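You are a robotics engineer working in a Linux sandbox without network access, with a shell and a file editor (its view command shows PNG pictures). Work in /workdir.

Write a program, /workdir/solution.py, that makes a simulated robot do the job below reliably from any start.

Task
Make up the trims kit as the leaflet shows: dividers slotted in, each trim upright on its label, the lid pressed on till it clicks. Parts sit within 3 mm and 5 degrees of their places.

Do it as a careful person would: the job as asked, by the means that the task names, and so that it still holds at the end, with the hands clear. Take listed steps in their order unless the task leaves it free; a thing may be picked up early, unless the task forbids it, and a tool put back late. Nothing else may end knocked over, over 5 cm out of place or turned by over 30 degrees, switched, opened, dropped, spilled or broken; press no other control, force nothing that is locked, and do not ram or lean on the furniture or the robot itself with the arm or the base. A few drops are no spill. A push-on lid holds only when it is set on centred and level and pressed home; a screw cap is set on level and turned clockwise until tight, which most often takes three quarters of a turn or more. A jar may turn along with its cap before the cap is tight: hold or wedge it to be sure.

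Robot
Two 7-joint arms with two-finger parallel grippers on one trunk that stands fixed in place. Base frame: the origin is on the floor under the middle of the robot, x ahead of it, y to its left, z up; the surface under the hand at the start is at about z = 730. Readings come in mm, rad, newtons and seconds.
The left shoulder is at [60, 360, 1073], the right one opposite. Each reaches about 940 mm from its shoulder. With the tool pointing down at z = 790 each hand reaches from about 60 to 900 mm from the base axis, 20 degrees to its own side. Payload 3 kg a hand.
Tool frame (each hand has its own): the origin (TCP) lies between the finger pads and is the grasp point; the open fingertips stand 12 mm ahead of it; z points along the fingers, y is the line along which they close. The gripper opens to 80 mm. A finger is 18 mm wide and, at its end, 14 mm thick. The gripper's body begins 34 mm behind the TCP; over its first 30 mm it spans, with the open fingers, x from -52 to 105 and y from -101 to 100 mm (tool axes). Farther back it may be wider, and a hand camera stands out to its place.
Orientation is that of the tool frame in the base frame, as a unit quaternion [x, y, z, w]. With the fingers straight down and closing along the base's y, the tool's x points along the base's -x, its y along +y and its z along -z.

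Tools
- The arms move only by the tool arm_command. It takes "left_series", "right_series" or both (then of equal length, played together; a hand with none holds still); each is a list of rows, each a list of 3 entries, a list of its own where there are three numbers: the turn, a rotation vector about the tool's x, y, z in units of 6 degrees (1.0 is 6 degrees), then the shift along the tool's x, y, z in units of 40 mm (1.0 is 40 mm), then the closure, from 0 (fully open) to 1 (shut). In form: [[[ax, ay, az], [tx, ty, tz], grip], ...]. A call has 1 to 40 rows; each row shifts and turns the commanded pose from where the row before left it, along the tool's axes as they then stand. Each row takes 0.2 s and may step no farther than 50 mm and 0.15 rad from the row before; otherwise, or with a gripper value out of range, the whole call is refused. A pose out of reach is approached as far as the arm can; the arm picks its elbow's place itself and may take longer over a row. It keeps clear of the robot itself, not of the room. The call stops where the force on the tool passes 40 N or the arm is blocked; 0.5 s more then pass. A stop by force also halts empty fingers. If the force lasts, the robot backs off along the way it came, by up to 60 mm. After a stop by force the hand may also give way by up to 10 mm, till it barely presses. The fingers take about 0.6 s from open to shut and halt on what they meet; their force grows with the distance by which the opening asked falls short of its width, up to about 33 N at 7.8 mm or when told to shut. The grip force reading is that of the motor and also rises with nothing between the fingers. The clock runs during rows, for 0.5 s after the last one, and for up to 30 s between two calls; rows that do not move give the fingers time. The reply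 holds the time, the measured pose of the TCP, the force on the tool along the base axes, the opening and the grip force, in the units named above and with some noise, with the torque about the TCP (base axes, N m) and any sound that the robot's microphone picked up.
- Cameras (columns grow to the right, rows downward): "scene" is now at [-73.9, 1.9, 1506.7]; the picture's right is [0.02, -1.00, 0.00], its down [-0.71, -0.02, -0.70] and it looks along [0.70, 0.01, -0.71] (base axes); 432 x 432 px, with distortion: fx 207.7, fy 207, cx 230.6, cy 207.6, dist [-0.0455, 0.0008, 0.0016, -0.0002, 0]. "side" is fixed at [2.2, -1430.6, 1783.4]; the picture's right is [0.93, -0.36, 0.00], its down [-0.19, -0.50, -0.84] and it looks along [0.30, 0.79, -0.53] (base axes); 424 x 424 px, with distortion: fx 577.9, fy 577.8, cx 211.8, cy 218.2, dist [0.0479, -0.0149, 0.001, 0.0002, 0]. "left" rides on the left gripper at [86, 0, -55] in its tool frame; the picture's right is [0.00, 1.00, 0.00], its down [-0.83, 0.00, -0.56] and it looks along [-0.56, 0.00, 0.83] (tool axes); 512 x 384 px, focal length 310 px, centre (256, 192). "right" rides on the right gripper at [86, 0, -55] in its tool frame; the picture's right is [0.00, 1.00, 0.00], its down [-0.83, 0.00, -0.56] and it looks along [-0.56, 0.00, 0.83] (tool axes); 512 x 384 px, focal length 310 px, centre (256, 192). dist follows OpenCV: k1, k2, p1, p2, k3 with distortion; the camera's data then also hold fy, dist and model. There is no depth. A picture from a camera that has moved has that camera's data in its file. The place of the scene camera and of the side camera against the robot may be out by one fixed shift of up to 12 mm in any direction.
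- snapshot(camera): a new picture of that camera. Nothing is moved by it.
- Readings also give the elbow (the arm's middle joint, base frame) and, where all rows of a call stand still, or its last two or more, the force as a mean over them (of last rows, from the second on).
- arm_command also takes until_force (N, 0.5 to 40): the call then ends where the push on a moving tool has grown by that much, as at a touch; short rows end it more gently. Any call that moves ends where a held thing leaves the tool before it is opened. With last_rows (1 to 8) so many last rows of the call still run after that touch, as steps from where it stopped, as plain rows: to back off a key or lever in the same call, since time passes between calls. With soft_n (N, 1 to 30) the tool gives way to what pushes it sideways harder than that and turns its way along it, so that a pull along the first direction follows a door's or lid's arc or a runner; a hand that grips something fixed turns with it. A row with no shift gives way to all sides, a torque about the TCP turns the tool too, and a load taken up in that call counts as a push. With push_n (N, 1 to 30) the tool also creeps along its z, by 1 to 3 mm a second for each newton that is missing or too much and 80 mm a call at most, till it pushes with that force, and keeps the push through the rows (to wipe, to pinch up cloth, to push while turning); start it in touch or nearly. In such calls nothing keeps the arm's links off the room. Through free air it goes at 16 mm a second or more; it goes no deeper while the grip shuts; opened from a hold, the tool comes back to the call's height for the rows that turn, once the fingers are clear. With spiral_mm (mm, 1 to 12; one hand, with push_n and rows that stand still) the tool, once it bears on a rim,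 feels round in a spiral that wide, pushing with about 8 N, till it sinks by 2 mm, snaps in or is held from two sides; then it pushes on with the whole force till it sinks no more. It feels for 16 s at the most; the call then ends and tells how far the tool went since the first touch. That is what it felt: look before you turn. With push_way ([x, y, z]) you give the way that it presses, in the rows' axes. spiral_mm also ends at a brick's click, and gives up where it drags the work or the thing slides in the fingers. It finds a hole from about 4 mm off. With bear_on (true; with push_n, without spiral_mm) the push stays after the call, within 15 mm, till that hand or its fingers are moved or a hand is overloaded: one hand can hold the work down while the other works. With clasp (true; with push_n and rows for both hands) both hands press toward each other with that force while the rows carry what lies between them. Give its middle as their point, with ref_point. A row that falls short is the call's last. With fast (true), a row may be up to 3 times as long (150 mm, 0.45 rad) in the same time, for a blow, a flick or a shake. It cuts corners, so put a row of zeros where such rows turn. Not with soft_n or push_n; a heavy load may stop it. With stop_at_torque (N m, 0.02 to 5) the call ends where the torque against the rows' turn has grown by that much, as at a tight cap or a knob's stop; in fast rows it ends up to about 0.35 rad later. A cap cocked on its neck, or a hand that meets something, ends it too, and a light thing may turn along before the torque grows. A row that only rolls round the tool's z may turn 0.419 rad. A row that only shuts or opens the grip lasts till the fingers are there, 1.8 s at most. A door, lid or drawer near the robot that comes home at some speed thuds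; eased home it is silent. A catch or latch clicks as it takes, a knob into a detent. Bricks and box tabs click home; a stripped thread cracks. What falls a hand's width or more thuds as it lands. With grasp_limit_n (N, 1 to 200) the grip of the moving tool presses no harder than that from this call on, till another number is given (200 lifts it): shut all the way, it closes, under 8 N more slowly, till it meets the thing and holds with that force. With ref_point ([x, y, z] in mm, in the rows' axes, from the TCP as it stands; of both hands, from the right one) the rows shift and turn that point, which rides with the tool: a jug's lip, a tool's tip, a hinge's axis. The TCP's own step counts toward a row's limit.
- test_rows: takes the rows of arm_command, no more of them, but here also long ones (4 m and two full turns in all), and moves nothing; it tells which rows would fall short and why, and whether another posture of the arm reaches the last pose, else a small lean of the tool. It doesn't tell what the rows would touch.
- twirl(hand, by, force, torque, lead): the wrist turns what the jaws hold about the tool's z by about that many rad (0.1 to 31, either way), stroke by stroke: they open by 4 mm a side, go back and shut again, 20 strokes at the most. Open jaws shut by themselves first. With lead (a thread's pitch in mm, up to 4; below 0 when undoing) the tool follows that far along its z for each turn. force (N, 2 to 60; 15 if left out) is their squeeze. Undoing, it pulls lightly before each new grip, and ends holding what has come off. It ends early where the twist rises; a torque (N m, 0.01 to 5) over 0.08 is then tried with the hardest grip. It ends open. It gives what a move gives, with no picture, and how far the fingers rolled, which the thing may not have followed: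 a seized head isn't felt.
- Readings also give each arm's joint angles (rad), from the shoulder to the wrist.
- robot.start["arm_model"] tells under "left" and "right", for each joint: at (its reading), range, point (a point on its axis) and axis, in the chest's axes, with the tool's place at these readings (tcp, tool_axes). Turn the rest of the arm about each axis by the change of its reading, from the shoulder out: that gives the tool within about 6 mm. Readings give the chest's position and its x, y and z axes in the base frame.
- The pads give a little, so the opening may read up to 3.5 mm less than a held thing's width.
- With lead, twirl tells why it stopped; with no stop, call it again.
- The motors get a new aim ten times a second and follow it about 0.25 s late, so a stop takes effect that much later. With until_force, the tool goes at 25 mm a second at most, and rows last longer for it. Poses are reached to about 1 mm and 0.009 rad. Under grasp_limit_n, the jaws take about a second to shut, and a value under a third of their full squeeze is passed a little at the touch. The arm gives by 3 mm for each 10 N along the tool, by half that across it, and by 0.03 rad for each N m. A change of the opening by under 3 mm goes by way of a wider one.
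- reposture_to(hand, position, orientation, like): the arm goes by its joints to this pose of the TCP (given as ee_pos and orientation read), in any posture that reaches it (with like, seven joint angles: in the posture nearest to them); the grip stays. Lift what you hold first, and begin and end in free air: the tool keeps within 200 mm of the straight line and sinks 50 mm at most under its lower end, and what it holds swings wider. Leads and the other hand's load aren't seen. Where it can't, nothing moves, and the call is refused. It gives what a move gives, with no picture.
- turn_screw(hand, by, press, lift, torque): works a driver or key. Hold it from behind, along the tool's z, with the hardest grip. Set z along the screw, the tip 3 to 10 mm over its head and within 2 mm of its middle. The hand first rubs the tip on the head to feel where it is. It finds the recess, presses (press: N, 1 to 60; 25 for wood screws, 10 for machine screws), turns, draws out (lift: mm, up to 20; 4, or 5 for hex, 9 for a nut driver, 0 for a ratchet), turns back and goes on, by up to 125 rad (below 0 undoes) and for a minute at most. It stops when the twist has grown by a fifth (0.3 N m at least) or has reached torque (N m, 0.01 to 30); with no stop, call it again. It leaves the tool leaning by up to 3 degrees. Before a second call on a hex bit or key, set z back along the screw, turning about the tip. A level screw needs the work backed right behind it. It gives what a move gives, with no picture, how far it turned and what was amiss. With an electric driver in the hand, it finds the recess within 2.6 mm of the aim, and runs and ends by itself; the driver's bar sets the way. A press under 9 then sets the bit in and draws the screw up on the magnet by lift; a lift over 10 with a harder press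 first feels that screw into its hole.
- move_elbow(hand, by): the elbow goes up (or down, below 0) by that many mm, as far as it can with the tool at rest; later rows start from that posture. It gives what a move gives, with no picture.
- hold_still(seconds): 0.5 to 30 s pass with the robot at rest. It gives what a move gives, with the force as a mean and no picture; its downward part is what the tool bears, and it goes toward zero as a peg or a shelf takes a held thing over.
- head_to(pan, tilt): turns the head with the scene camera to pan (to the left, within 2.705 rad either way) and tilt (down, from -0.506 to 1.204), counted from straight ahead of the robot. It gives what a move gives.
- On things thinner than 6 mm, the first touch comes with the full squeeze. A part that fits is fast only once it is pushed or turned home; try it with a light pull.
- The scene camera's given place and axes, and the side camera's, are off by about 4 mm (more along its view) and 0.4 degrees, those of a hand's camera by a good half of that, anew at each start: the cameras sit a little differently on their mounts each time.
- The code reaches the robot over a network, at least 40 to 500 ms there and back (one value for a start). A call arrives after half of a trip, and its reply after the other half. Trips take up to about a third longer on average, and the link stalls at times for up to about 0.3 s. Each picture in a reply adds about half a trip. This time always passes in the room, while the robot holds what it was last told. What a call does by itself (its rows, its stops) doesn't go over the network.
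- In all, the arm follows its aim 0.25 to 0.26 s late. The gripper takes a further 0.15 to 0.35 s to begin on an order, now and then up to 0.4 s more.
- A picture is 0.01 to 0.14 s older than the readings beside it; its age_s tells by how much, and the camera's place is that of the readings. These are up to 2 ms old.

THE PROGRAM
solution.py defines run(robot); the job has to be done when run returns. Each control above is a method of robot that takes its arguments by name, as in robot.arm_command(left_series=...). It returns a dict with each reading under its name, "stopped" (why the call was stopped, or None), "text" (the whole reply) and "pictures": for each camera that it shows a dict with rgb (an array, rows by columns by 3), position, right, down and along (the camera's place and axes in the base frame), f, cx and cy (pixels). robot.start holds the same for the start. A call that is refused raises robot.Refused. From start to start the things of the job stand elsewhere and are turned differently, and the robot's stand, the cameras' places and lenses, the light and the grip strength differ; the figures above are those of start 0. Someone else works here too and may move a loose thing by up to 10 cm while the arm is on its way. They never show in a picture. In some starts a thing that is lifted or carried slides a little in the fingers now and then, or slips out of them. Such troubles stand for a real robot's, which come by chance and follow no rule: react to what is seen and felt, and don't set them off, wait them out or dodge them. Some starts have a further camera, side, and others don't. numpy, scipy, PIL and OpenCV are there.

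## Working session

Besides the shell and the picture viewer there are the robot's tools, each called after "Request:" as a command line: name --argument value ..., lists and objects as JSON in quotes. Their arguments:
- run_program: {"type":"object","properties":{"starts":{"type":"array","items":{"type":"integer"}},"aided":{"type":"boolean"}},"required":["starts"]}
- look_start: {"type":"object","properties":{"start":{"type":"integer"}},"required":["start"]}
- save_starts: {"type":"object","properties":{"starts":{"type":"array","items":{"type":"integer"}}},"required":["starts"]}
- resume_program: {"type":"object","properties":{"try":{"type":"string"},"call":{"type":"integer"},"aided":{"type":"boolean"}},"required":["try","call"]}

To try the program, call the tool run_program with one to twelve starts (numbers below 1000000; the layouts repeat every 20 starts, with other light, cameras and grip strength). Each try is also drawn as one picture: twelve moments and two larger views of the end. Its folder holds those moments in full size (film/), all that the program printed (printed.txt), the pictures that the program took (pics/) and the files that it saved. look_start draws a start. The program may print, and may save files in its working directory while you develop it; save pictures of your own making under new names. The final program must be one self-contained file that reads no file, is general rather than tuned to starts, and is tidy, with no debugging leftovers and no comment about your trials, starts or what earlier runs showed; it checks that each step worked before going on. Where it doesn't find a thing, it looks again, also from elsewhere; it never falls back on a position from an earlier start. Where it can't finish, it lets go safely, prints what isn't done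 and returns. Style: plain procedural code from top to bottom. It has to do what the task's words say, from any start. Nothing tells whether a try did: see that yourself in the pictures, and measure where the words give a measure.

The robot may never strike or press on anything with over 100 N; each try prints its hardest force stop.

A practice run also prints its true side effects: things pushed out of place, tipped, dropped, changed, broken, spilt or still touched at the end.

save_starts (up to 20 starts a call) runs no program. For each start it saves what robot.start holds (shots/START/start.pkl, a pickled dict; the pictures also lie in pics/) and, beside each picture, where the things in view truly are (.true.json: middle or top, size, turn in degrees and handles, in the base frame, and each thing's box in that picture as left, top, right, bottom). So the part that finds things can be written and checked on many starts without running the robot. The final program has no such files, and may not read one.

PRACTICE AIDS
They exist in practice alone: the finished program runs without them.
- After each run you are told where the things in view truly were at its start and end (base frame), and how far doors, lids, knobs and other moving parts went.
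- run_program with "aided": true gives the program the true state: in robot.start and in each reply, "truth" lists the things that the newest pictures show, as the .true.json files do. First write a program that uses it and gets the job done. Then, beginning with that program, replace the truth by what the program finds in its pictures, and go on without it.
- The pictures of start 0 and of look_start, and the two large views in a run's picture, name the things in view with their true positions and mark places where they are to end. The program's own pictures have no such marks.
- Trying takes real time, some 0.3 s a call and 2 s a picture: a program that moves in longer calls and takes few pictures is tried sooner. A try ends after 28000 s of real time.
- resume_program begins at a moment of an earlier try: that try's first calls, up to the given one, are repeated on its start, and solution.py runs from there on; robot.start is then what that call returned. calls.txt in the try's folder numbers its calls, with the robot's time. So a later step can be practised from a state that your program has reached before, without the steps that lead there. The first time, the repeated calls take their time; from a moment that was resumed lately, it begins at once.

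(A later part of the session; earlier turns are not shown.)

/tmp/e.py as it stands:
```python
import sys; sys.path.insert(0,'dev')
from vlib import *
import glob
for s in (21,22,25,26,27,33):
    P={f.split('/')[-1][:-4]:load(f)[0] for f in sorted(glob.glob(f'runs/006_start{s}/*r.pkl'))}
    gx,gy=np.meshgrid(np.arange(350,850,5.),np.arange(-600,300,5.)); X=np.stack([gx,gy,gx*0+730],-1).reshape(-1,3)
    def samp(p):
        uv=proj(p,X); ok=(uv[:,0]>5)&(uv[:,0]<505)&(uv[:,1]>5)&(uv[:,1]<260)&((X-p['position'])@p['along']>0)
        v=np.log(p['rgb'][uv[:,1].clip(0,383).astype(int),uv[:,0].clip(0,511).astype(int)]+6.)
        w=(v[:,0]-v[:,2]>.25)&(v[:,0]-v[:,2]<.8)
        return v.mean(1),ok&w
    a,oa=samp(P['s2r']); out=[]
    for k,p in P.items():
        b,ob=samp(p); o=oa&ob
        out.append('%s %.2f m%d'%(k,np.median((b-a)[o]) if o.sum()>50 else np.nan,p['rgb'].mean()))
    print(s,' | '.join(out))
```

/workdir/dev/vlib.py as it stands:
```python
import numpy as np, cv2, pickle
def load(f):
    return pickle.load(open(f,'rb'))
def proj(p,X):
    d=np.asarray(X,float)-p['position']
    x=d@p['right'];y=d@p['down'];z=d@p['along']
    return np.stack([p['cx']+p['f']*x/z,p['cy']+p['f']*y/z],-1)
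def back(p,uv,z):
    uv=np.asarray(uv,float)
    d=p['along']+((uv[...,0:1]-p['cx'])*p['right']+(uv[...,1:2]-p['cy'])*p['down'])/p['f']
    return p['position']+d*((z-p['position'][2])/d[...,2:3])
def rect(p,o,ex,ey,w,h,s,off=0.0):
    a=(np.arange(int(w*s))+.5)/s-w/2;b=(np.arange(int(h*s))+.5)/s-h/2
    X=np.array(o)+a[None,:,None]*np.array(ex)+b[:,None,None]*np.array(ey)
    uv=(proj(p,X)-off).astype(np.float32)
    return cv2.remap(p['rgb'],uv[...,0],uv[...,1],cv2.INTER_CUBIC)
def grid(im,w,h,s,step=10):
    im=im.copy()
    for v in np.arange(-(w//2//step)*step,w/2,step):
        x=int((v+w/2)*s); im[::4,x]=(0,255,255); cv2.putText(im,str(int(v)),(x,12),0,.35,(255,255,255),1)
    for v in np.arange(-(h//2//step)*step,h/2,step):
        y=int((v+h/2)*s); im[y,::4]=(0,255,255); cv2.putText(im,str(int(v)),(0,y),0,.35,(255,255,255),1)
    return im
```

View /workdir/v/m1.png

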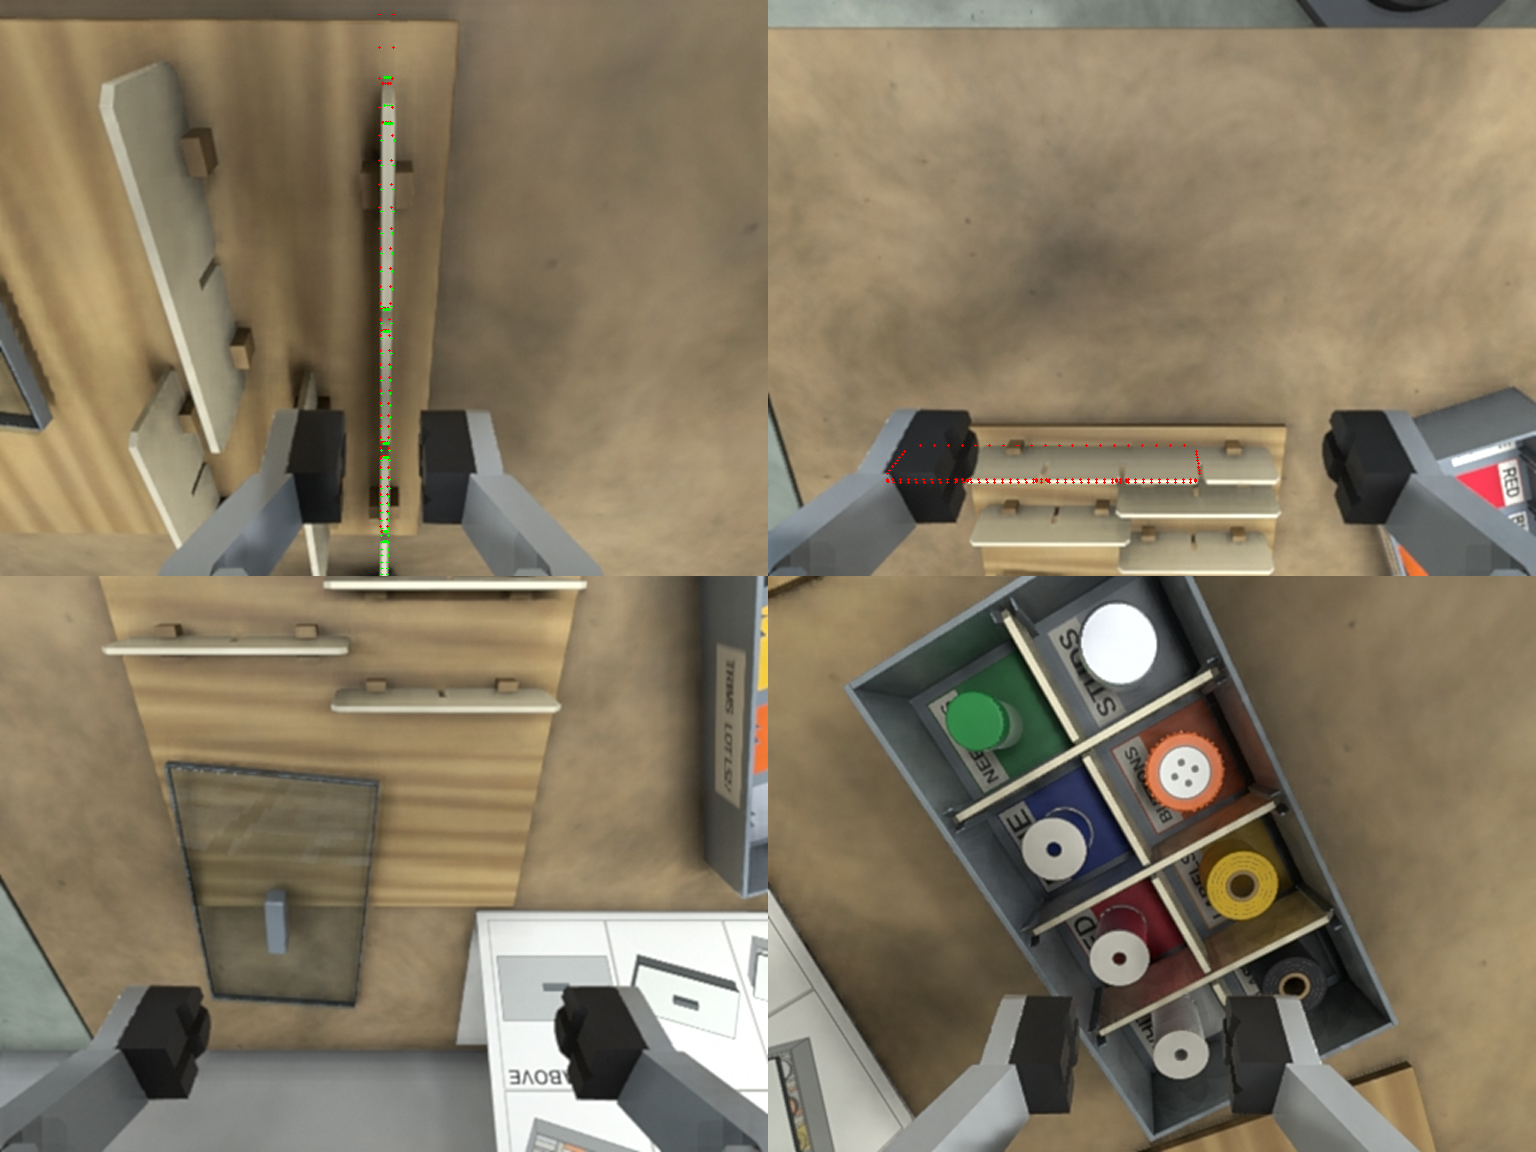

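```bash
cd /workdir; grep -h "see board" runs/02[26]_*/log.txt | sed 's/  */ /g; s/.*\] \(True\|False\)/\1/' | cut -c1-120 | awk '{print}' | sed "s/\['e\(....\) t\(....\).*ERR/e\1 t\2 ERR/" | cut -c1-100 | head -32; grep -h "TRY\|after spiral" runs/017_start4/log.txt | cut -c1-100; python3 dev/e.py 026_start41 43 44 45; cp v/m1.png v/m2.png;  python3 dev/e.py 026_start45 65 66; python3 - <<'E'
import cv2,numpy as np
a=cv2.imread('/workdir/v/m2.png'); b=cv2.imread('/workdir/v/m1.png')
b=cv2.resize(b,(a.shape[1],int(b.shape[0]*a.shape[1]/b.shape[1])))
cv2.imwrite('/workdir/v/m1.png',np.vstack([a[:384],b]))
E
```

```text
True [683.1 325. 734. ] tilt 0 yaw 0.0 e0.91 t0.83 ERR [0.1 0. 0. ] tilt 0 yaw -90.0
True [ 683. -304.6 734. ] tilt 0 yaw -0.1 e0.81 t0.73 ERR [-0. 0.4 -6. ] tilt 0 yaw -90
True [673.5 250. 734. ] tilt 0 yaw -2.8 e1.06 t0.84 ERR [ 0.5 -0. 0. ] tilt 0 yaw -93.0
True [ 682.9 -404.7 734. ] tilt 0 yaw 0.0 e1.01 t0.78 ERR [-0.1 0.3 -6. ] tilt 0 yaw -90.
True [ 733. -254.6 734. ] tilt 0 yaw 0.0 e0.93 t0.76 ERR [ 0. 0.4 -6. ] tilt 0 yaw -90.0
True [733.5 375.4 734. ] tilt 0 yaw -0.0 e0.90 t0.76 ERR [0.5 0.4 0. ] tilt 0 yaw -90.0
True [733.1 175.5 734. ] tilt 0 yaw 0.1 e0.98 t0.81 ERR [0.1 0.5 0. ] tilt 0 yaw -90.0
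True [ 732.8 -454.5 734. ] tilt 0 yaw 0.1 e0.83 t0.68 ERR [-0.2 0.5 -6. ] tilt 0 yaw -90.
True [683.3 325.1 734. ] tilt 0 yaw -0.0 e1.05 t0.88 ERR [0.3 0.1 0. ] tilt 0 yaw -90.0
True [ 683.5 -304.5 734. ] tilt 0 yaw 0.0 e0.94 t0.76 ERR [ 0.5 0.5 -6. ] tilt 0 yaw -90.
True [733. 175.2 734. ] tilt 0 yaw 0.1 e1.04 t0.89 ERR [-0. 0.2 0. ] tilt 0 yaw -90.0
True [ 733.2 -454.7 734. ] tilt 0 yaw -0.0 e0.82 t0.66 ERR [ 0.2 0.3 -6. ] tilt 0 yaw -90
True [733.4 375.3 734. ] tilt 0 yaw 0.1 e1.02 t0.89 ERR [0.4 0.3 0. ] tilt 0 yaw -90.0
True [ 737.6 -296.3 734. ] tilt 0 yaw -0.4 e0.87 t0.71 ERR [ 0.6 -0.3 -6. ] tilt 0 yaw -9
True [683.3 324.9 734. ] tilt 0 yaw -0.0 e1.04 t0.89 ERR [ 0.3 -0.1 0. ] tilt 0 yaw -90.0
True [ 683.4 -305.2 734. ] tilt 0 yaw 0.1 e0.87 t0.79 ERR [ 0.4 -0.2 -6. ] tilt 0 yaw -90
True [682.8 325.3 734. ] tilt 0 yaw 0.1 e1.03 t0.88 ERR [-0.2 0.3 0. ] tilt 0 yaw -90.0
True [ 683. -304.7 734. ] tilt 0 yaw 0.0 e0.95 t0.70 ERR [ 0. 0.3 -6. ] tilt 0 yaw -90.0
True [715.5 254.5 734. ] tilt 0 yaw 2.6 e1.14 t0.90 ERR [-0.5 -0.5 0. ] tilt 0 yaw -87.0
True [ 732.8 -354.9 734. ] tilt 0 yaw -0.0 e0.86 t0.72 ERR [-0.2 0.1 -6. ] tilt 0 yaw -90
True [ 733.6 -505. 734. ] tilt 0 yaw 0.1 e0.90 t0.78 ERR [ 0.6 -0. -6. ] tilt 0 yaw -90.0
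True [733. 125. 734.] tilt 0 yaw 0.1 e0.92 t0.74 ERR [-0. 0. 0.] tilt 0 yaw -90.0
True [733.3 275.2 734. ] tilt 0 yaw 0.1 e1.06 t0.89 ERR [0.3 0.2 0. ] tilt 0 yaw -90.0
True [ 733.1 -354.8 734. ] tilt 0 yaw 0.0 e0.80 t0.72 ERR [ 0.1 0.2 -6. ] tilt 0 yaw -90.
True [683.1 124.8 734. ] tilt 0 yaw -0.0 e0.98 t0.85 ERR [ 0.1 -0.2 0. ] tilt 0 yaw -90.0
True [ 682.8 -504.8 734. ] tilt 0 yaw 0.0 e0.79 t0.72 ERR [-0.2 0.2 -6. ] tilt 0 yaw -90.
True [783.1 125.4 734. ] tilt 0 yaw 0.1 e0.97 t0.88 ERR [0.1 0.4 0. ] tilt 0 yaw -90.0
True [ 783.4 -505.1 734. ] tilt 0 yaw 0.0 e0.88 t0.66 ERR [ 0.4 -0.1 -6. ] tilt 0 yaw -90
True [ 683.4 -404.9 734. ] tilt 0 yaw -0.0 e1.01 t0.76 ERR [ 0.4 0.1 -6. ] tilt 0 yaw -90
True [682.8 225. 734. ] tilt 0 yaw 0.1 e0.88 t0.82 ERR [-0.2 0. 0. ] tilt 0 yaw -90.0
True [683.2 225.4 734. ] tilt 0 yaw 0.1 e0.99 t0.76 ERR [0.2 0.4 0. ] tilt 0 yaw -90.0
True [ 683.3 -405.1 734. ] tilt 0 yaw 0.1 e0.90 t0.66 ERR [ 0.3 -0.1 -6. ] tilt 0 yaw -90
  137  TRY 3 0 0 proud 0.5
  155  after spiral proud 0.3 moved [1.3 6.4 0.3]
  167  TRY 0 3 0 proud 6.2
  174  after spiral proud 1.2 moved [ 2.3 -1.8  1.2]
  185  TRY 0 0 1.2 proud 6.5
  195  after spiral proud 0.4 moved [1.5 1.2 0.4]
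  207  TRY -4 2 0.6 proud 5.0
  224  after spiral proud 0.8 moved [ 5.  -0.5  0.8]
  236  TRY 2.5 -2.5 -0.8 proud 6.2
  254  after spiral proud 0.2 moved [-6.2  2.4  0.2]
```

View /workdir/v/m1.png

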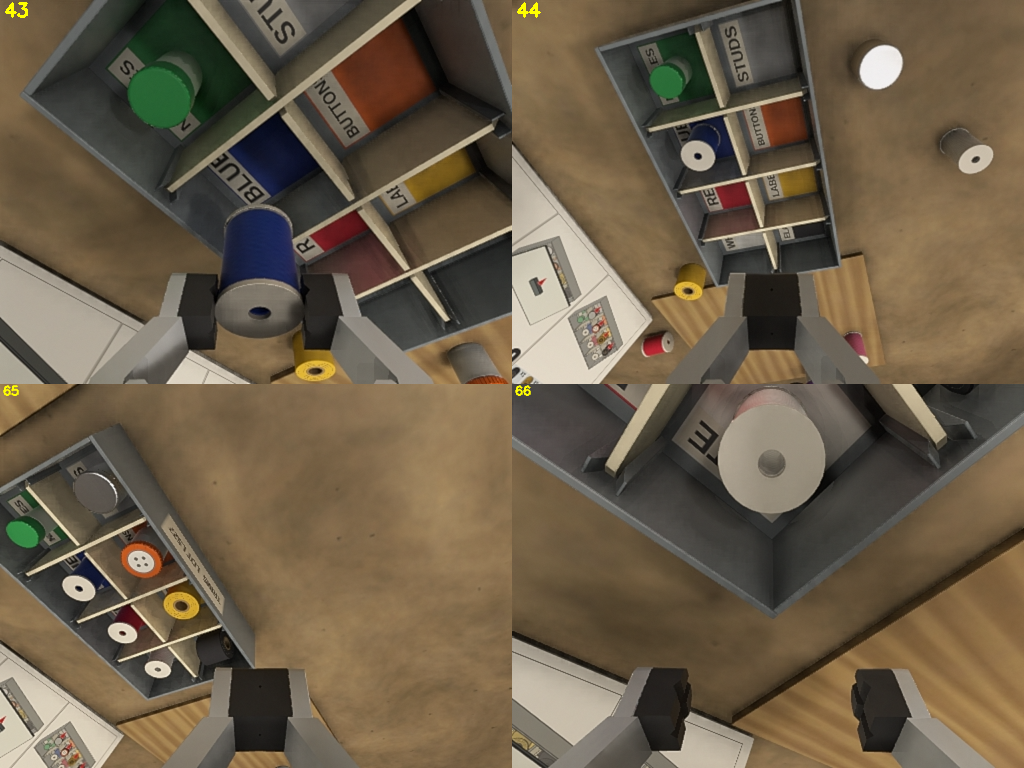

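```bash
cd /workdir; cat dev/slips.py | head -30; python3 dev/slips.py 011 012 014 022 026 | cut -c1-170; awk '$1>=470 && $1<=490' runs/026_start41/log.txt | sed 's/  */ /g' | cut -c1-160;  awk '$1>=760 && $1<=780' runs/026_start45/log.txt | sed 's/  */ /g' | cut -c1-160
```

```text
import sys, re, glob, pickle, numpy as np
np.set_printoptions(suppress=True, precision=0)
for d in sorted(sum((glob.glob('/workdir/runs/%s_*' % p) for p in sys.argv[1:]), [])):
    try: L = open(d + '/log.txt').read().split('\n')
    except OSError: continue
    for i, l in enumerate(L):
        m = re.search(r'PRINT the (.*) slipped', l)
        if not m: continue
        name = m.group(1)
        stop = [x for x in L[max(0, i - 4):i] if ' stop ' in x]
        at = np.array(eval(re.search(r'(\[[^\]]*\])', stop[-1]).group(1))) if stop else None
        nxt = next((re.search(r'see %s \[(\d+)' % name, x) for x in L[i:] if re.search(r'see %s \[(\d+)' % name, x)), None)
        if not nxt: print(d[-12:], name, at, 'no look'); continue
        v = pickle.load(open(d + '/v%03d.pkl' % int(nxt.group(1)), 'rb'))
        cp, cR = v['things'][0][1:3]
        t = [t for t in v['truth'] if (name in t['name'])]
        out = lambda p: np.linalg.norm((np.abs((p - cp) @ cR)[:2] - (125, 69)).clip(0))
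        print(d.split('/')[-1], name, 'hand z %.0f from case %.0f' % (at[2], out(at)) if at is not None else '', *(['-> rolled %.0f, from case %.0f, z %.0f tilt %d' % (np.linalg.norm((t[0]['centre'] - at)[:2]), out(np.array(t[0]['centre'])), t[0]['centre'][2], t[0]['tilt'])] if t and at is not None else ['unseen']))
011_start10 short divider hand z 826 from case 0 -> rolled 142, from case 87, z 758 tilt 0
012_start0 red spool hand z 833 from case 75 -> rolled 126, from case 201, z 749 tilt 0
012_start0 lid hand z 833 from case 182 -> rolled 18, from case 199, z 752 tilt 0
012_start7 orange button pot hand z 834 from case 54 -> rolled 129, from case 166, z 748 tilt 0
012_start7 orange button pot hand z 859 from case 138 -> rolled 28, from case 166, z 748 tilt 0
012_start9 orange button pot hand z 836 from case 146 -> rolled 124, from case 262, z 748 tilt 0
014_start12 white spool hand z 833 from case 92 -> rolled 133, from case 184, z 749 tilt 0
014_start12 press stud tin hand z 837 from case 54 -> rolled 116, from case 32, z 747 tilt 89
014_start13 lid hand z 837 from case 248 -> rolled 28, from case 276, z 750 tilt 3
014_start13 lid hand z 835 from case 142 -> rolled 16, from case 157, z 752 tilt 0
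014_start14 blue spool hand z 835 from case 0 -> rolled 114, from case 32, z 749 tilt 0
014_start14 lid hand z 836 from case 35 -> rolled 25, from case 50, z 774 tilt 19
022_start17 blue spool hand z 834 from case 196 -> rolled 89, from case 285, z 757 tilt 0
022_start17 press stud tin hand z 834 from case 192 -> rolled 16, from case 206, z 752 tilt 0
022_start53 elastic roll hand z 835 from case 0 -> rolled 125, from case 77, z 753 tilt 0
026_start41 blue spool  unseen
026_start42 needle tube hand z 800 from case 102 -> rolled 5, from case 99, z 742 tilt 88
026_start45 blue spool hand z 835 from case 17 -> rolled 116, from case 99, z 757 tilt 0
026_start45 elastic roll hand z 837 from case 0 -> rolled 24, from case 0, z 753 tilt 90
 479 held blue spool 27.2 [ 0.6 0. 20.2] pitch 0.3
 485 inhand 43 [ 0.6 0. 20.2] pitch 0.3 SEEN [-0. 0.1 -0.3] 0.7 m1.09 gap 27.2 TRUE [ 0.2 -0. -0.2] tilt 1
 485 see case [43] True [672.6 -49.1 756. ] tilt 0 yaw -91.5 ['e0.77 t0.45 s0.48'] ERR [-0.4 -0.1 0. ] tilt 0 yaw -91.0
 489 PRINT the blue spool slipped out of the fingers; trying again
 489 PLACE_TRIM blue spool cpu 87 wall 792
 489 FIND_AGAIN right blue spool cpu 87 wall 792
 489 REPLY ['stopped in row 1 (right hand): the held thing left the tool; the commanded pose is now the measured one']
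 489 stop right [706.1, -78.6, 799.0] [-0.3, 0.4, 0.3] gap 0.0
 490 PRINT stopped in row 1 (right hand): the held thing left the tool; the commanded pose is now the measured one; trying again
 490 PLACE_TRIM blue spool cpu 87 wall 794
 490 FIND_AGAIN right blue spool cpu 87 wall 794
 764 see elastic roll [64] True [ 550.3 -209.9 745. ] tilt 0 yaw -30.4 ['e1.16 t0.71 s0.68', 'e1.18 t0.71 s0.68'] ERR [0.3 0.1 0. ] tilt 0 yaw -57.0
 764 plan 2496 ('right', array([ 550.3, -209.9, 766. ]), 'lean 0 gap 52 cost 0', True)
 777 held elastic roll 32.1 [ 0.3 -0. 22.1] pitch -0.1
 777 REPLY ['stopped in row 15 (right hand): the held thing left the tool; the commanded pose is now the measured one']
 777 stop right [681.1, -126.8, 836.9] [0.9, 0.3, 0.1] gap 0.0
 780 PRINT the elastic roll slipped out of the fingers; trying again
 780 PLACE_TRIM elastic roll cpu 136 wall 1161
 780 FIND_AGAIN right elastic roll cpu 136 wall 1161
```

```bash
cd /workdir && ls && wc -l src/*.py dev/*.py && cat build.sh && cat src/1_motion.py
```

```text
__pycache__
build.sh
dev
mont.py
pics
runs
shots
solution.py
src
start0
tools_list.py
v
   164 src/1_motion.py
   160 src/2_vision.py
   276 src/3_models.py
   248 src/4_room.py
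   165 src/5_handling.py
   416 src/6_job.py
    94 src/z_dev.py
    92 dev/a_motion.py
   146 dev/b_vision.py
   216 dev/c_models.py
    24 dev/close.py
    66 dev/d.py
    14 dev/digest.py
    51 dev/e.py
    37 dev/harness.py
    22 dev/lidfit.py
    23 dev/regress.py
    18 dev/slips.py
    47 dev/stats.py
    22 dev/stock.py
     8 dev/sub.py
    23 dev/vlib.py
    28 dev/x1.py
    23 dev/x2.py
    10 dev/x3.py
    18 dev/x4.py
    44 dev/x5.py
    63 dev/x6.py
    56 dev/x7.py
    36 dev/xlib.py
  2610 total
#!/bin/sh
cd /workdir
if [ "$1" = final ]; then cat src/[1-9]_*.py > solution.py
elif [ -n "$1" ]; then cat src/[1-9]_*.py src/z_dev.py dev/harness.py "$1" > solution.py
else cat src/[1-9]_*.py src/z_dev.py > solution.py; fi
python3 -m py_compile solution.py && wc -l solution.py
"""Make up the trims kit: slot the dividers in, stand each trim on its label and press the lid on."""
from contextlib import suppress
from types import SimpleNamespace

import cv2
import numpy as np
from scipy.optimize import least_squares
from scipy.spatial.transform import Rotation

cv2.setNumThreads(1)

# Lengths are in mm. A pose is a place and a 3 x 3 rotation, in the base frame unless said otherwise.
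X, Y, Z = np.eye(3)
CHANCE = np.random.default_rng(0)
TABLE = 730.0
HANDS = ("left", "right")
SIDE = {"left": 1, "right": -1}
TIP = 12.5
DOWN = np.diag([-1.0, 1.0, -1.0])
PARKED = {hand: np.array([420.0, 520.0 * SIDE[hand], 970.0]) for hand in HANDS}
PARKED_JOINTS = [-0.42, -0.3, 0.0, 2.6, 0.0, 0.85, -0.42]
CAMERA_PLACE = np.array([86.0, 0.0, -55.0])
CAMERA_AXES = np.array([[0, 1, 0], [-0.8262, 0, -0.5634], [-0.5634, 0, 0.8262]])


class Mishap(Exception):
    """A step went wrong; it may be tried again."""


# ---------------------------------------------------------------- moving the arms

def rotation(vector):
    return Rotation.from_rotvec(vector).as_matrix()


def rotvec(R):
    return Rotation.from_matrix(R).as_rotvec()


def turned(axis, degrees):
    return rotation(np.multiply.outer(np.radians(degrees), axis))


def degrees_between(R, other):
    return np.degrees(np.arccos(np.clip(((R * other).sum(axis=(-2, -1)) - 1) / 2, -1, 1)))


def attitude(yaw, lean=(0.0, 0.0)):
    """The tool pointing down, turned about the vertical and then leant about a level axis; in radians."""
    return rotation([lean[0], lean[1], 0]) @ rotation(yaw * Z) @ DOWN


def yaw_and_lean(R):
    up = -R[..., 2]
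    lean = np.cross(Z, up) / np.sinc(np.arccos(up[..., 2:].clip(-1, 1)) / np.pi)
    flat = rotation(-lean) @ R @ DOWN
    return np.arctan2(flat[..., 1, 0], flat[..., 0, 0]), lean[..., :2]


def shoulder(hand):
    return np.array([60.0, 360.0 * SIDE[hand], 1073.0])


def easy_yaw(hand, p):
    """The yaw that leaves the wrist in the middle of its travel."""
    out = p - shoulder(hand)
    return np.arctan2(out[..., 1], out[..., 0]) - SIDE[hand] * np.pi / 4


def twist(hand, p, R):
    return (yaw_and_lean(R)[0] - easy_yaw(hand, p) + np.pi) % (2 * np.pi) - np.pi


def within_reach(hand, p, R, spare=0.0):
    back = shoulder(hand) - p + 207 * R[..., 2]
    along = (back * R[..., 2]).sum(axis=-1)
    stretch = np.hypot(np.sqrt((back ** 2).sum(axis=-1) - along ** 2) - 88, along)
    return (stretch < 706 - spare) & (stretch > 240) & (np.abs(twist(hand, p, R)) < np.radians(146))


def tool(job, hand):
    return np.array(job.reply[hand + "_ee_pos"], float), Rotation.from_quat(job.reply[hand + "_orientation"]).as_matrix()


def gap_of(job, hand):
    return job.reply[hand + "_finger_gap"]


def line(hand, start, goal, step=35.0, turn=0.135):
    """Poses along a straight line, easing in and out, that turn the wrist the way that it has room to go."""
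    (yaw0, lean0), (yaw1, lean1) = ((easy_yaw(hand, p) + twist(hand, p, R), yaw_and_lean(R)[1]) for p, R in (start, goal))
    shift = goal[0] - start[0]
    count = int(max(np.linalg.norm(shift) / step, np.hypot(yaw1 - yaw0, 1.1 * np.linalg.norm(lean1 - lean0)) / turn)) + 1
    shares = np.r_[0.4, np.ones(count), 0.5, 0.15] if count > 2 else np.ones(count)
    return [(start[0] + s * shift, attitude(yaw0 + s * (yaw1 - yaw0), lean0 + s * (lean1 - lean0)))
            for s in np.cumsum(shares) / shares.sum()]


def rows_for(job, hand, poses):
    return [[(np.degrees(rotvec(R0.T @ R1)) / 6).tolist(), (R0.T @ (p1 - p0) / 40).tolist(), job.grip[hand]]
            for (p0, R0), (p1, R1) in zip([tool(job, hand)] + poses, poses)]


def play(job, paths, **options):
    """Run each hand along its poses. False if the options' feeling for a touch ended the move."""
    series = {hand: rows_for(job, hand, poses) for hand, poses in paths.items()}
    count = max(len(rows) for rows in series.values())
    for hand, rows in series.items():
        rows += [[[0, 0, 0], [0, 0, 0], job.grip[hand]]] * (count - len(rows))
    for first in range(0, count, 40):
        job.reply = job.robot.arm_command(**{hand + "_series": rows[first:first + 40] for hand, rows in series.items()}, **options)
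        job.clicked |= any(word in job.reply["text"].partition("heard")[2] for word in ("snap", "click"))
        check_load(job)
        if job.reply["stopped"] and options:
            return False
        if job.reply["stopped"]:
            raise Mishap(job.reply["stopped"])
    return True


def check_load(job):
    """Notice when the fingers have lost what they held; it is then looked for a little way back along the carry."""
    load = job.load
    if load and gap_of(job, load.hand) < 0.5 * load.width:
        job.load = None
        here = tool(job, load.hand)[0]
        back = (load.plan.p - here)[:2]
        load.thing.p = np.r_[here[:2] + back * 80 / max(80, np.linalg.norm(back)), TABLE + load.thing.half[2]]
        load.thing.lost = True
        raise Mishap(f"the {load.thing.name} slipped out of the fingers")


def glide(job, hand, p, R, step=25.0, **options):
    return play(job, {hand: line(hand, tool(job, hand), (p, R), step)}, **options)


def shift(job, hand, by, step=20.0, **options):
    p, R = tool(job, hand)
    return glide(job, hand, p + by, R, step, **options)


def steer(job, hand, p, R, **options):
    """Go to a near pose and take out what the arm is then still off by."""
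    for _ in range(4):
        here = tool(job, hand)
        if np.linalg.norm(p - here[0]) < 0.45 and degrees_between(R, here[1]) < 0.25:
            break
        if not glide(job, hand, p, R, 5.0 if options else 15.0, **options):
            return False
    return True


def set_gap(job, hand, gap):
    grip = float(np.clip(1 - gap / 80, 0, 1))
    if grip != job.grip[hand]:
        job.grip[hand] = grip
        play(job, {hand: [tool(job, hand)]})


def arm_can(job, hand, poses):
    """Ask the robot whether the hand can go through these poses from where it is."""
    take_turn(job, hand)
    path = [step for a, b in zip([tool(job, hand)] + poses, poses) for step in line(hand, a, b, 400.0, 1.2)]
    return "fall short" not in job.robot.test_rows(**{hand + "_series": rows_for(job, hand, path)})["text"]
```

```bash
cd /workdir && cat src/2_vision.py
```

```text
# ---------------------------------------------------------------- matching models to pictures

# Tones in log units: brightness against the picture, how far that may stray, red over green, blue over yellow.
TONES = {
    "wood": (0.0, 0.8, 0.14, -0.31), "board": (0.1, 0.8, 0.17, -0.43), "cream": (0.5, 0.5, 0.05, -0.2),
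    "white": (0.5, 0.55, 0.015, -0.05), "grey": (0.1, 0.7, 0.005, -0.01), "case": (-0.1, 0.8, -0.05, 0.1),
    "black": (-0.75, 0.5, 0.005, -0.01), "green": (-0.2, 0.7, -0.75, -0.15), "blue": (-0.2, 0.7, -0.17, 0.78),
    "red": (-0.2, 0.7, 1.1, -0.42), "pink": (0.2, 0.7, 0.58, -0.05), "purple": (-0.1, 0.7, 0.33, 0.46),
    "orange": (0.0, 0.7, 0.64, -0.86), "yellow": (0.1, 0.8, 0.18, -1.14),
}
# An upright face is darker than a level one and takes colour from the table.
SIDE_SHADE = np.float32([-0.58, 0.045, -0.1])


def edge(start, end, faces=(Z, Z), pitch=6.0):
    """Marks along a straight edge: place, direction and the normals of the two faces that meet there."""
    start, end = np.array(start, float), np.array(end, float)
    length = np.linalg.norm(end - start)
    count = max(2, round(length / pitch))
    return [(start + (i + 0.5) / count * (end - start), (end - start) / length, *faces) for i in range(count)]


def outline(x0, x1, y0, y1, z, top=Z, pitch=6.0):
    """The four edges of a level rectangle, seen from the side of `top` or from outside."""
    return (edge((x0, y0, z), (x1, y0, z), (top, -Y), pitch) + edge((x0, y1, z), (x1, y1, z), (top, Y), pitch)
            + edge((x0, y0, z), (x0, y1, z), (top, -X), pitch) + edge((x1, y0, z), (x1, y1, z), (top, X), pitch))


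def spokes(count, start=0.0, end=360.0):
    angles = np.radians(start + (np.arange(count) + 0.5) / count * (end - start))
    return np.c_[np.cos(angles), np.sin(angles), 0 * angles]


def ring(radius, z, top, count=24, side=True):
    return [(radius * d + z * Z, np.cross(Z, d), top, d if side else top) for d in spokes(count)]


def model(edges, spots, turned=False, most=(200, 48)):
    """Edge marks, and spots of (place, normal, tone); a turned part always shows the camera its +x side.

    It comes with a sketch of itself that has fewer marks, for quick rough matching, and that with a rougher one."""
    place, way, face_a, face_b = (np.array(column, np.float32) for column in zip(*edges))
    tones = np.array([TONES[spot[2]] for spot in spots], np.float32)
    spot_place, spot_face = (np.array([spot[i] for spot in spots], np.float32) for i in (0, 1))
    points, faces = np.r_[place, spot_place, place + way], (np.r_[face_a, spot_face], np.r_[face_b, spot_face])
    keenness = np.r_[np.full(len(place), 20), np.full(len(spots), 2.5)].astype(np.float32)[:, None]
    planes = [keenness * np.c_[face, -(face * points[:len(face)]).sum(axis=1)] for face in faces]
    sketch = most and model(thinned(edges, most[0]), thinned(spots, most[0] // 3), turned, most[1:])
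    return SimpleNamespace(count=len(place), points=points, tones=tones, turned=turned, faces=faces, planes=planes, sketch=sketch)


def thinned(marks, count):
    return [marks[i] for i in np.argsort(np.arange(len(marks)) * 0.618034 % 1)[:count]]


def tones_of(rgb):
    r, g, b = cv2.split(np.log(cv2.GaussianBlur(rgb.astype(np.float32), (0, 0), 0.8) + 6))
    return np.dstack([(r + g + b) / 3, r - g, b - (r + g) / 2])


def edge_field(rgb):
    """At each pixel, how clearly an edge runs there, as a vector at twice the angle of the edge's normal."""
    smooth = cv2.GaussianBlur(rgb.astype(np.float32), (0, 0), 0.7)
    smooth /= cv2.GaussianBlur(smooth.mean(axis=2), (0, 0), 7)[..., None] + 25
    gx, gy = (cv2.Scharr(smooth, cv2.CV_32F, *order) / 32 for order in ((1, 0), (0, 1)))
    mix = np.array([[0.58, 0.58, 0.58], [1.4, -1.4, 0.0], [-0.8, -0.8, 1.6]], np.float32)
    gx, gy = cv2.transform(gx, mix), cv2.transform(gy, mix)
    energy = cv2.GaussianBlur((gx * gx + gy * gy).sum(axis=2), (0, 0), 2.2) + 0.022 ** 2
    return np.dstack([(gx * gx - gy * gy).sum(axis=2), (2 * gx * gy).sum(axis=2)]) / (2 * energy[..., None])


def pixels(view, points):
    local = (points - view.eye) @ view.axes.T
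    return view.centre + view.focal * local[..., :2] / np.maximum(local[..., 2:], 1.0)


def develop(view, wood):
    """Add the picture's tones, with the wood's as the yardstick, and its edges."""
    tones = tones_of(view.rgb)
    tones -= np.float32([np.percentile(tones[..., 0], 60), *(wood - TONES["wood"][2:])])
    view.tones, view.field = np.dstack([tones, np.ones_like(tones[..., 0])]), edge_field(view.rgb)
    return view


def hide(view, blockers):
    """A copy of the view, ready for matching, in which convex things, given by their corners, count as unseen."""
    clear = view.tones[..., 3].copy()
    for corners in blockers:
        cv2.fillConvexPoly(clear, cv2.convexHull(pixels(view, corners).clip(-9999, 9999).astype(np.int32)), 0)
    field = view.field * clear[..., None]
    layers = [np.dstack([cv2.GaussianBlur(field, (0, 0), blur) * np.hypot(1, blur), clear]) for blur in (0.4, 1.3, 2.8, 5.5)]
    maps = dict(tones=np.dstack([view.tones[..., :3], clear]), edges=[(4096 * layer).astype(np.int16) for layer in layers])
    return SimpleNamespace(**{**vars(view), **maps})


def likeness(seen, tones):
    """From 0 to 1; a tone may vary more in how full it is than in its hue."""
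    light, stray, a, b = np.moveaxis(np.asarray(tones, np.float32), -1, 0)
    full = np.hypot(a, b)
    paler = ((seen[..., 1] * a + seen[..., 2] * b) / full - full) / (0.09 + 0.25 * full)
    hue = (seen[..., 2] * a - seen[..., 1] * b) / (full * (0.06 + 0.12 * full))
    dimness = 1 + 1.5 * np.maximum(0, -light - 0.3)
    return 1 / (1 + 0.5 * (((seen[..., 0] - light) / stray) ** 2 + (paler ** 2 + hue ** 2) / dimness ** 2)) ** 2


def match(views, shape, places, turns, blur):
    """For each of many poses: how well the model's edges and its tones agree with the views, and how much is seen."""
    sums = np.zeros((4, len(places)))
    n, marks = shape.count, len(shape.faces[0])
    for view in views:
        frames = turns
        eye = np.einsum("kij,ki->kj", frames, view.eye - places)
        if shape.turned:
            frames = frames @ rotation(np.outer(np.arctan2(eye[:, 1], eye[:, 0]), Z))
            eye = np.c_[np.hypot(eye[:, 0], eye[:, 1]), 0 * eye[:, 2], eye[:, 2]]
        eye = (np.c_[eye, np.ones(len(eye))] / np.linalg.norm(eye, axis=1)[:, None]).astype(np.float32)
        facing = np.maximum(*(eye @ plane.T for plane in shape.planes)).clip(0, 1)
        local = ((view.axes @ frames).astype(np.float32).reshape(-1, 3) @ shape.points.T).reshape(len(places), 3, -1)
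        local += ((places - view.eye) @ view.axes.T).astype(np.float32)[..., None]
        scale = np.float32(view.focal) / np.maximum(local[:, 2], 1)
        u, v = (local[:, i] * scale + np.float32(view.centre[i]) for i in (0, 1))
        du, dv = u[:, marks:] - u[:, :n], v[:, marks:] - v[:, :n]
        seen = cv2.remap(view.edges[blur], u[:, :n].copy(), v[:, :n].copy(), cv2.INTER_LINEAR)
        along = (seen[..., 0] * (dv * dv - du * du) - seen[..., 1] * (2 * du * dv)) / (du * du + dv * dv + 1e-9)
        sums[0] += (along * facing[:, :n]).sum(axis=1) / 4096
        sums[1] += (seen[..., 2] * facing[:, :n]).sum(axis=1) / 4096
        seen = cv2.remap(view.tones, u[:, n:marks].copy(), v[:, n:marks].copy(), cv2.INTER_LINEAR)
        weight = seen[..., 3] * facing[:, n:]
        upright = 1 - (frames[:, 2] @ shape.faces[0][n:].T).clip(0, 1).astype(np.float32)
        sums[2] += (likeness(seen[..., :3] - upright[..., None] * SIDE_SHADE, shape.tones) * weight).sum(axis=1)
        sums[3] += weight.sum(axis=1)
    return sums[0] / (sums[1] + 0.06 * n), sums[2] / (sums[3] + 0.1 * (marks - n)), sums[1] / n


def merit(edges, tones):
    return edges + 0.6 * tones


def polish(views, shape, pose, spread, frame=np.eye(3), blurs=(2, 2, 2, 1, 1, 1, 1, 0, 0, 0, 0, 0, 0, 0), crowd=160):
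    """The best pose near `pose`, by an evolving random search; `spread` is in mm and degrees along and about `frame`."""
    free = np.flatnonzero(spread)
    basis = np.diag(np.r_[spread[:3], np.radians(spread[3:])])[free] @ np.kron(np.eye(2), frame.T)
    mean, shape_of_search = np.zeros(len(free)), np.eye(len(free))
    rank = np.log(crowd // 8 + 0.5) - np.log(np.arange(1, crowd // 8 + 1))
    rank /= rank.sum()
    in_sight = match(views, shape, pose[0][None], pose[1][None], 0)[2][0]
    for blur in blurs:
        steps = CHANCE.multivariate_normal(0 * mean, shape_of_search, crowd)
        moves = (mean + steps) @ basis
        edges, tones, share = match(views, shape.sketch if blur else shape, pose[0] + moves[:, :3], rotation(moves[:, 3:]) @ pose[1], blur)
        worth = merit(edges, tones) * np.minimum(1, share / (0.9 * in_sight + 1e-6)) - 0.002 * ((mean + steps) ** 2).sum(axis=1)
        best = steps[np.argsort(-worth)[:len(rank)]]
        mean = mean + rank @ best
        shape_of_search = 0.25 * shape_of_search + 0.75 * (best.T * rank) @ best
    move = mean @ basis
    p, R = pose[0] + move[:3], rotation(move[3:]) @ pose[1]
    edges, tones, share = (float(value[0]) for value in match(views, shape, p[None], R[None], blurs[-1]))
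    return SimpleNamespace(p=p, R=R, edges=edges, tones=tones, share=share, merit=merit(edges, tones), quality=edges * tones)
```

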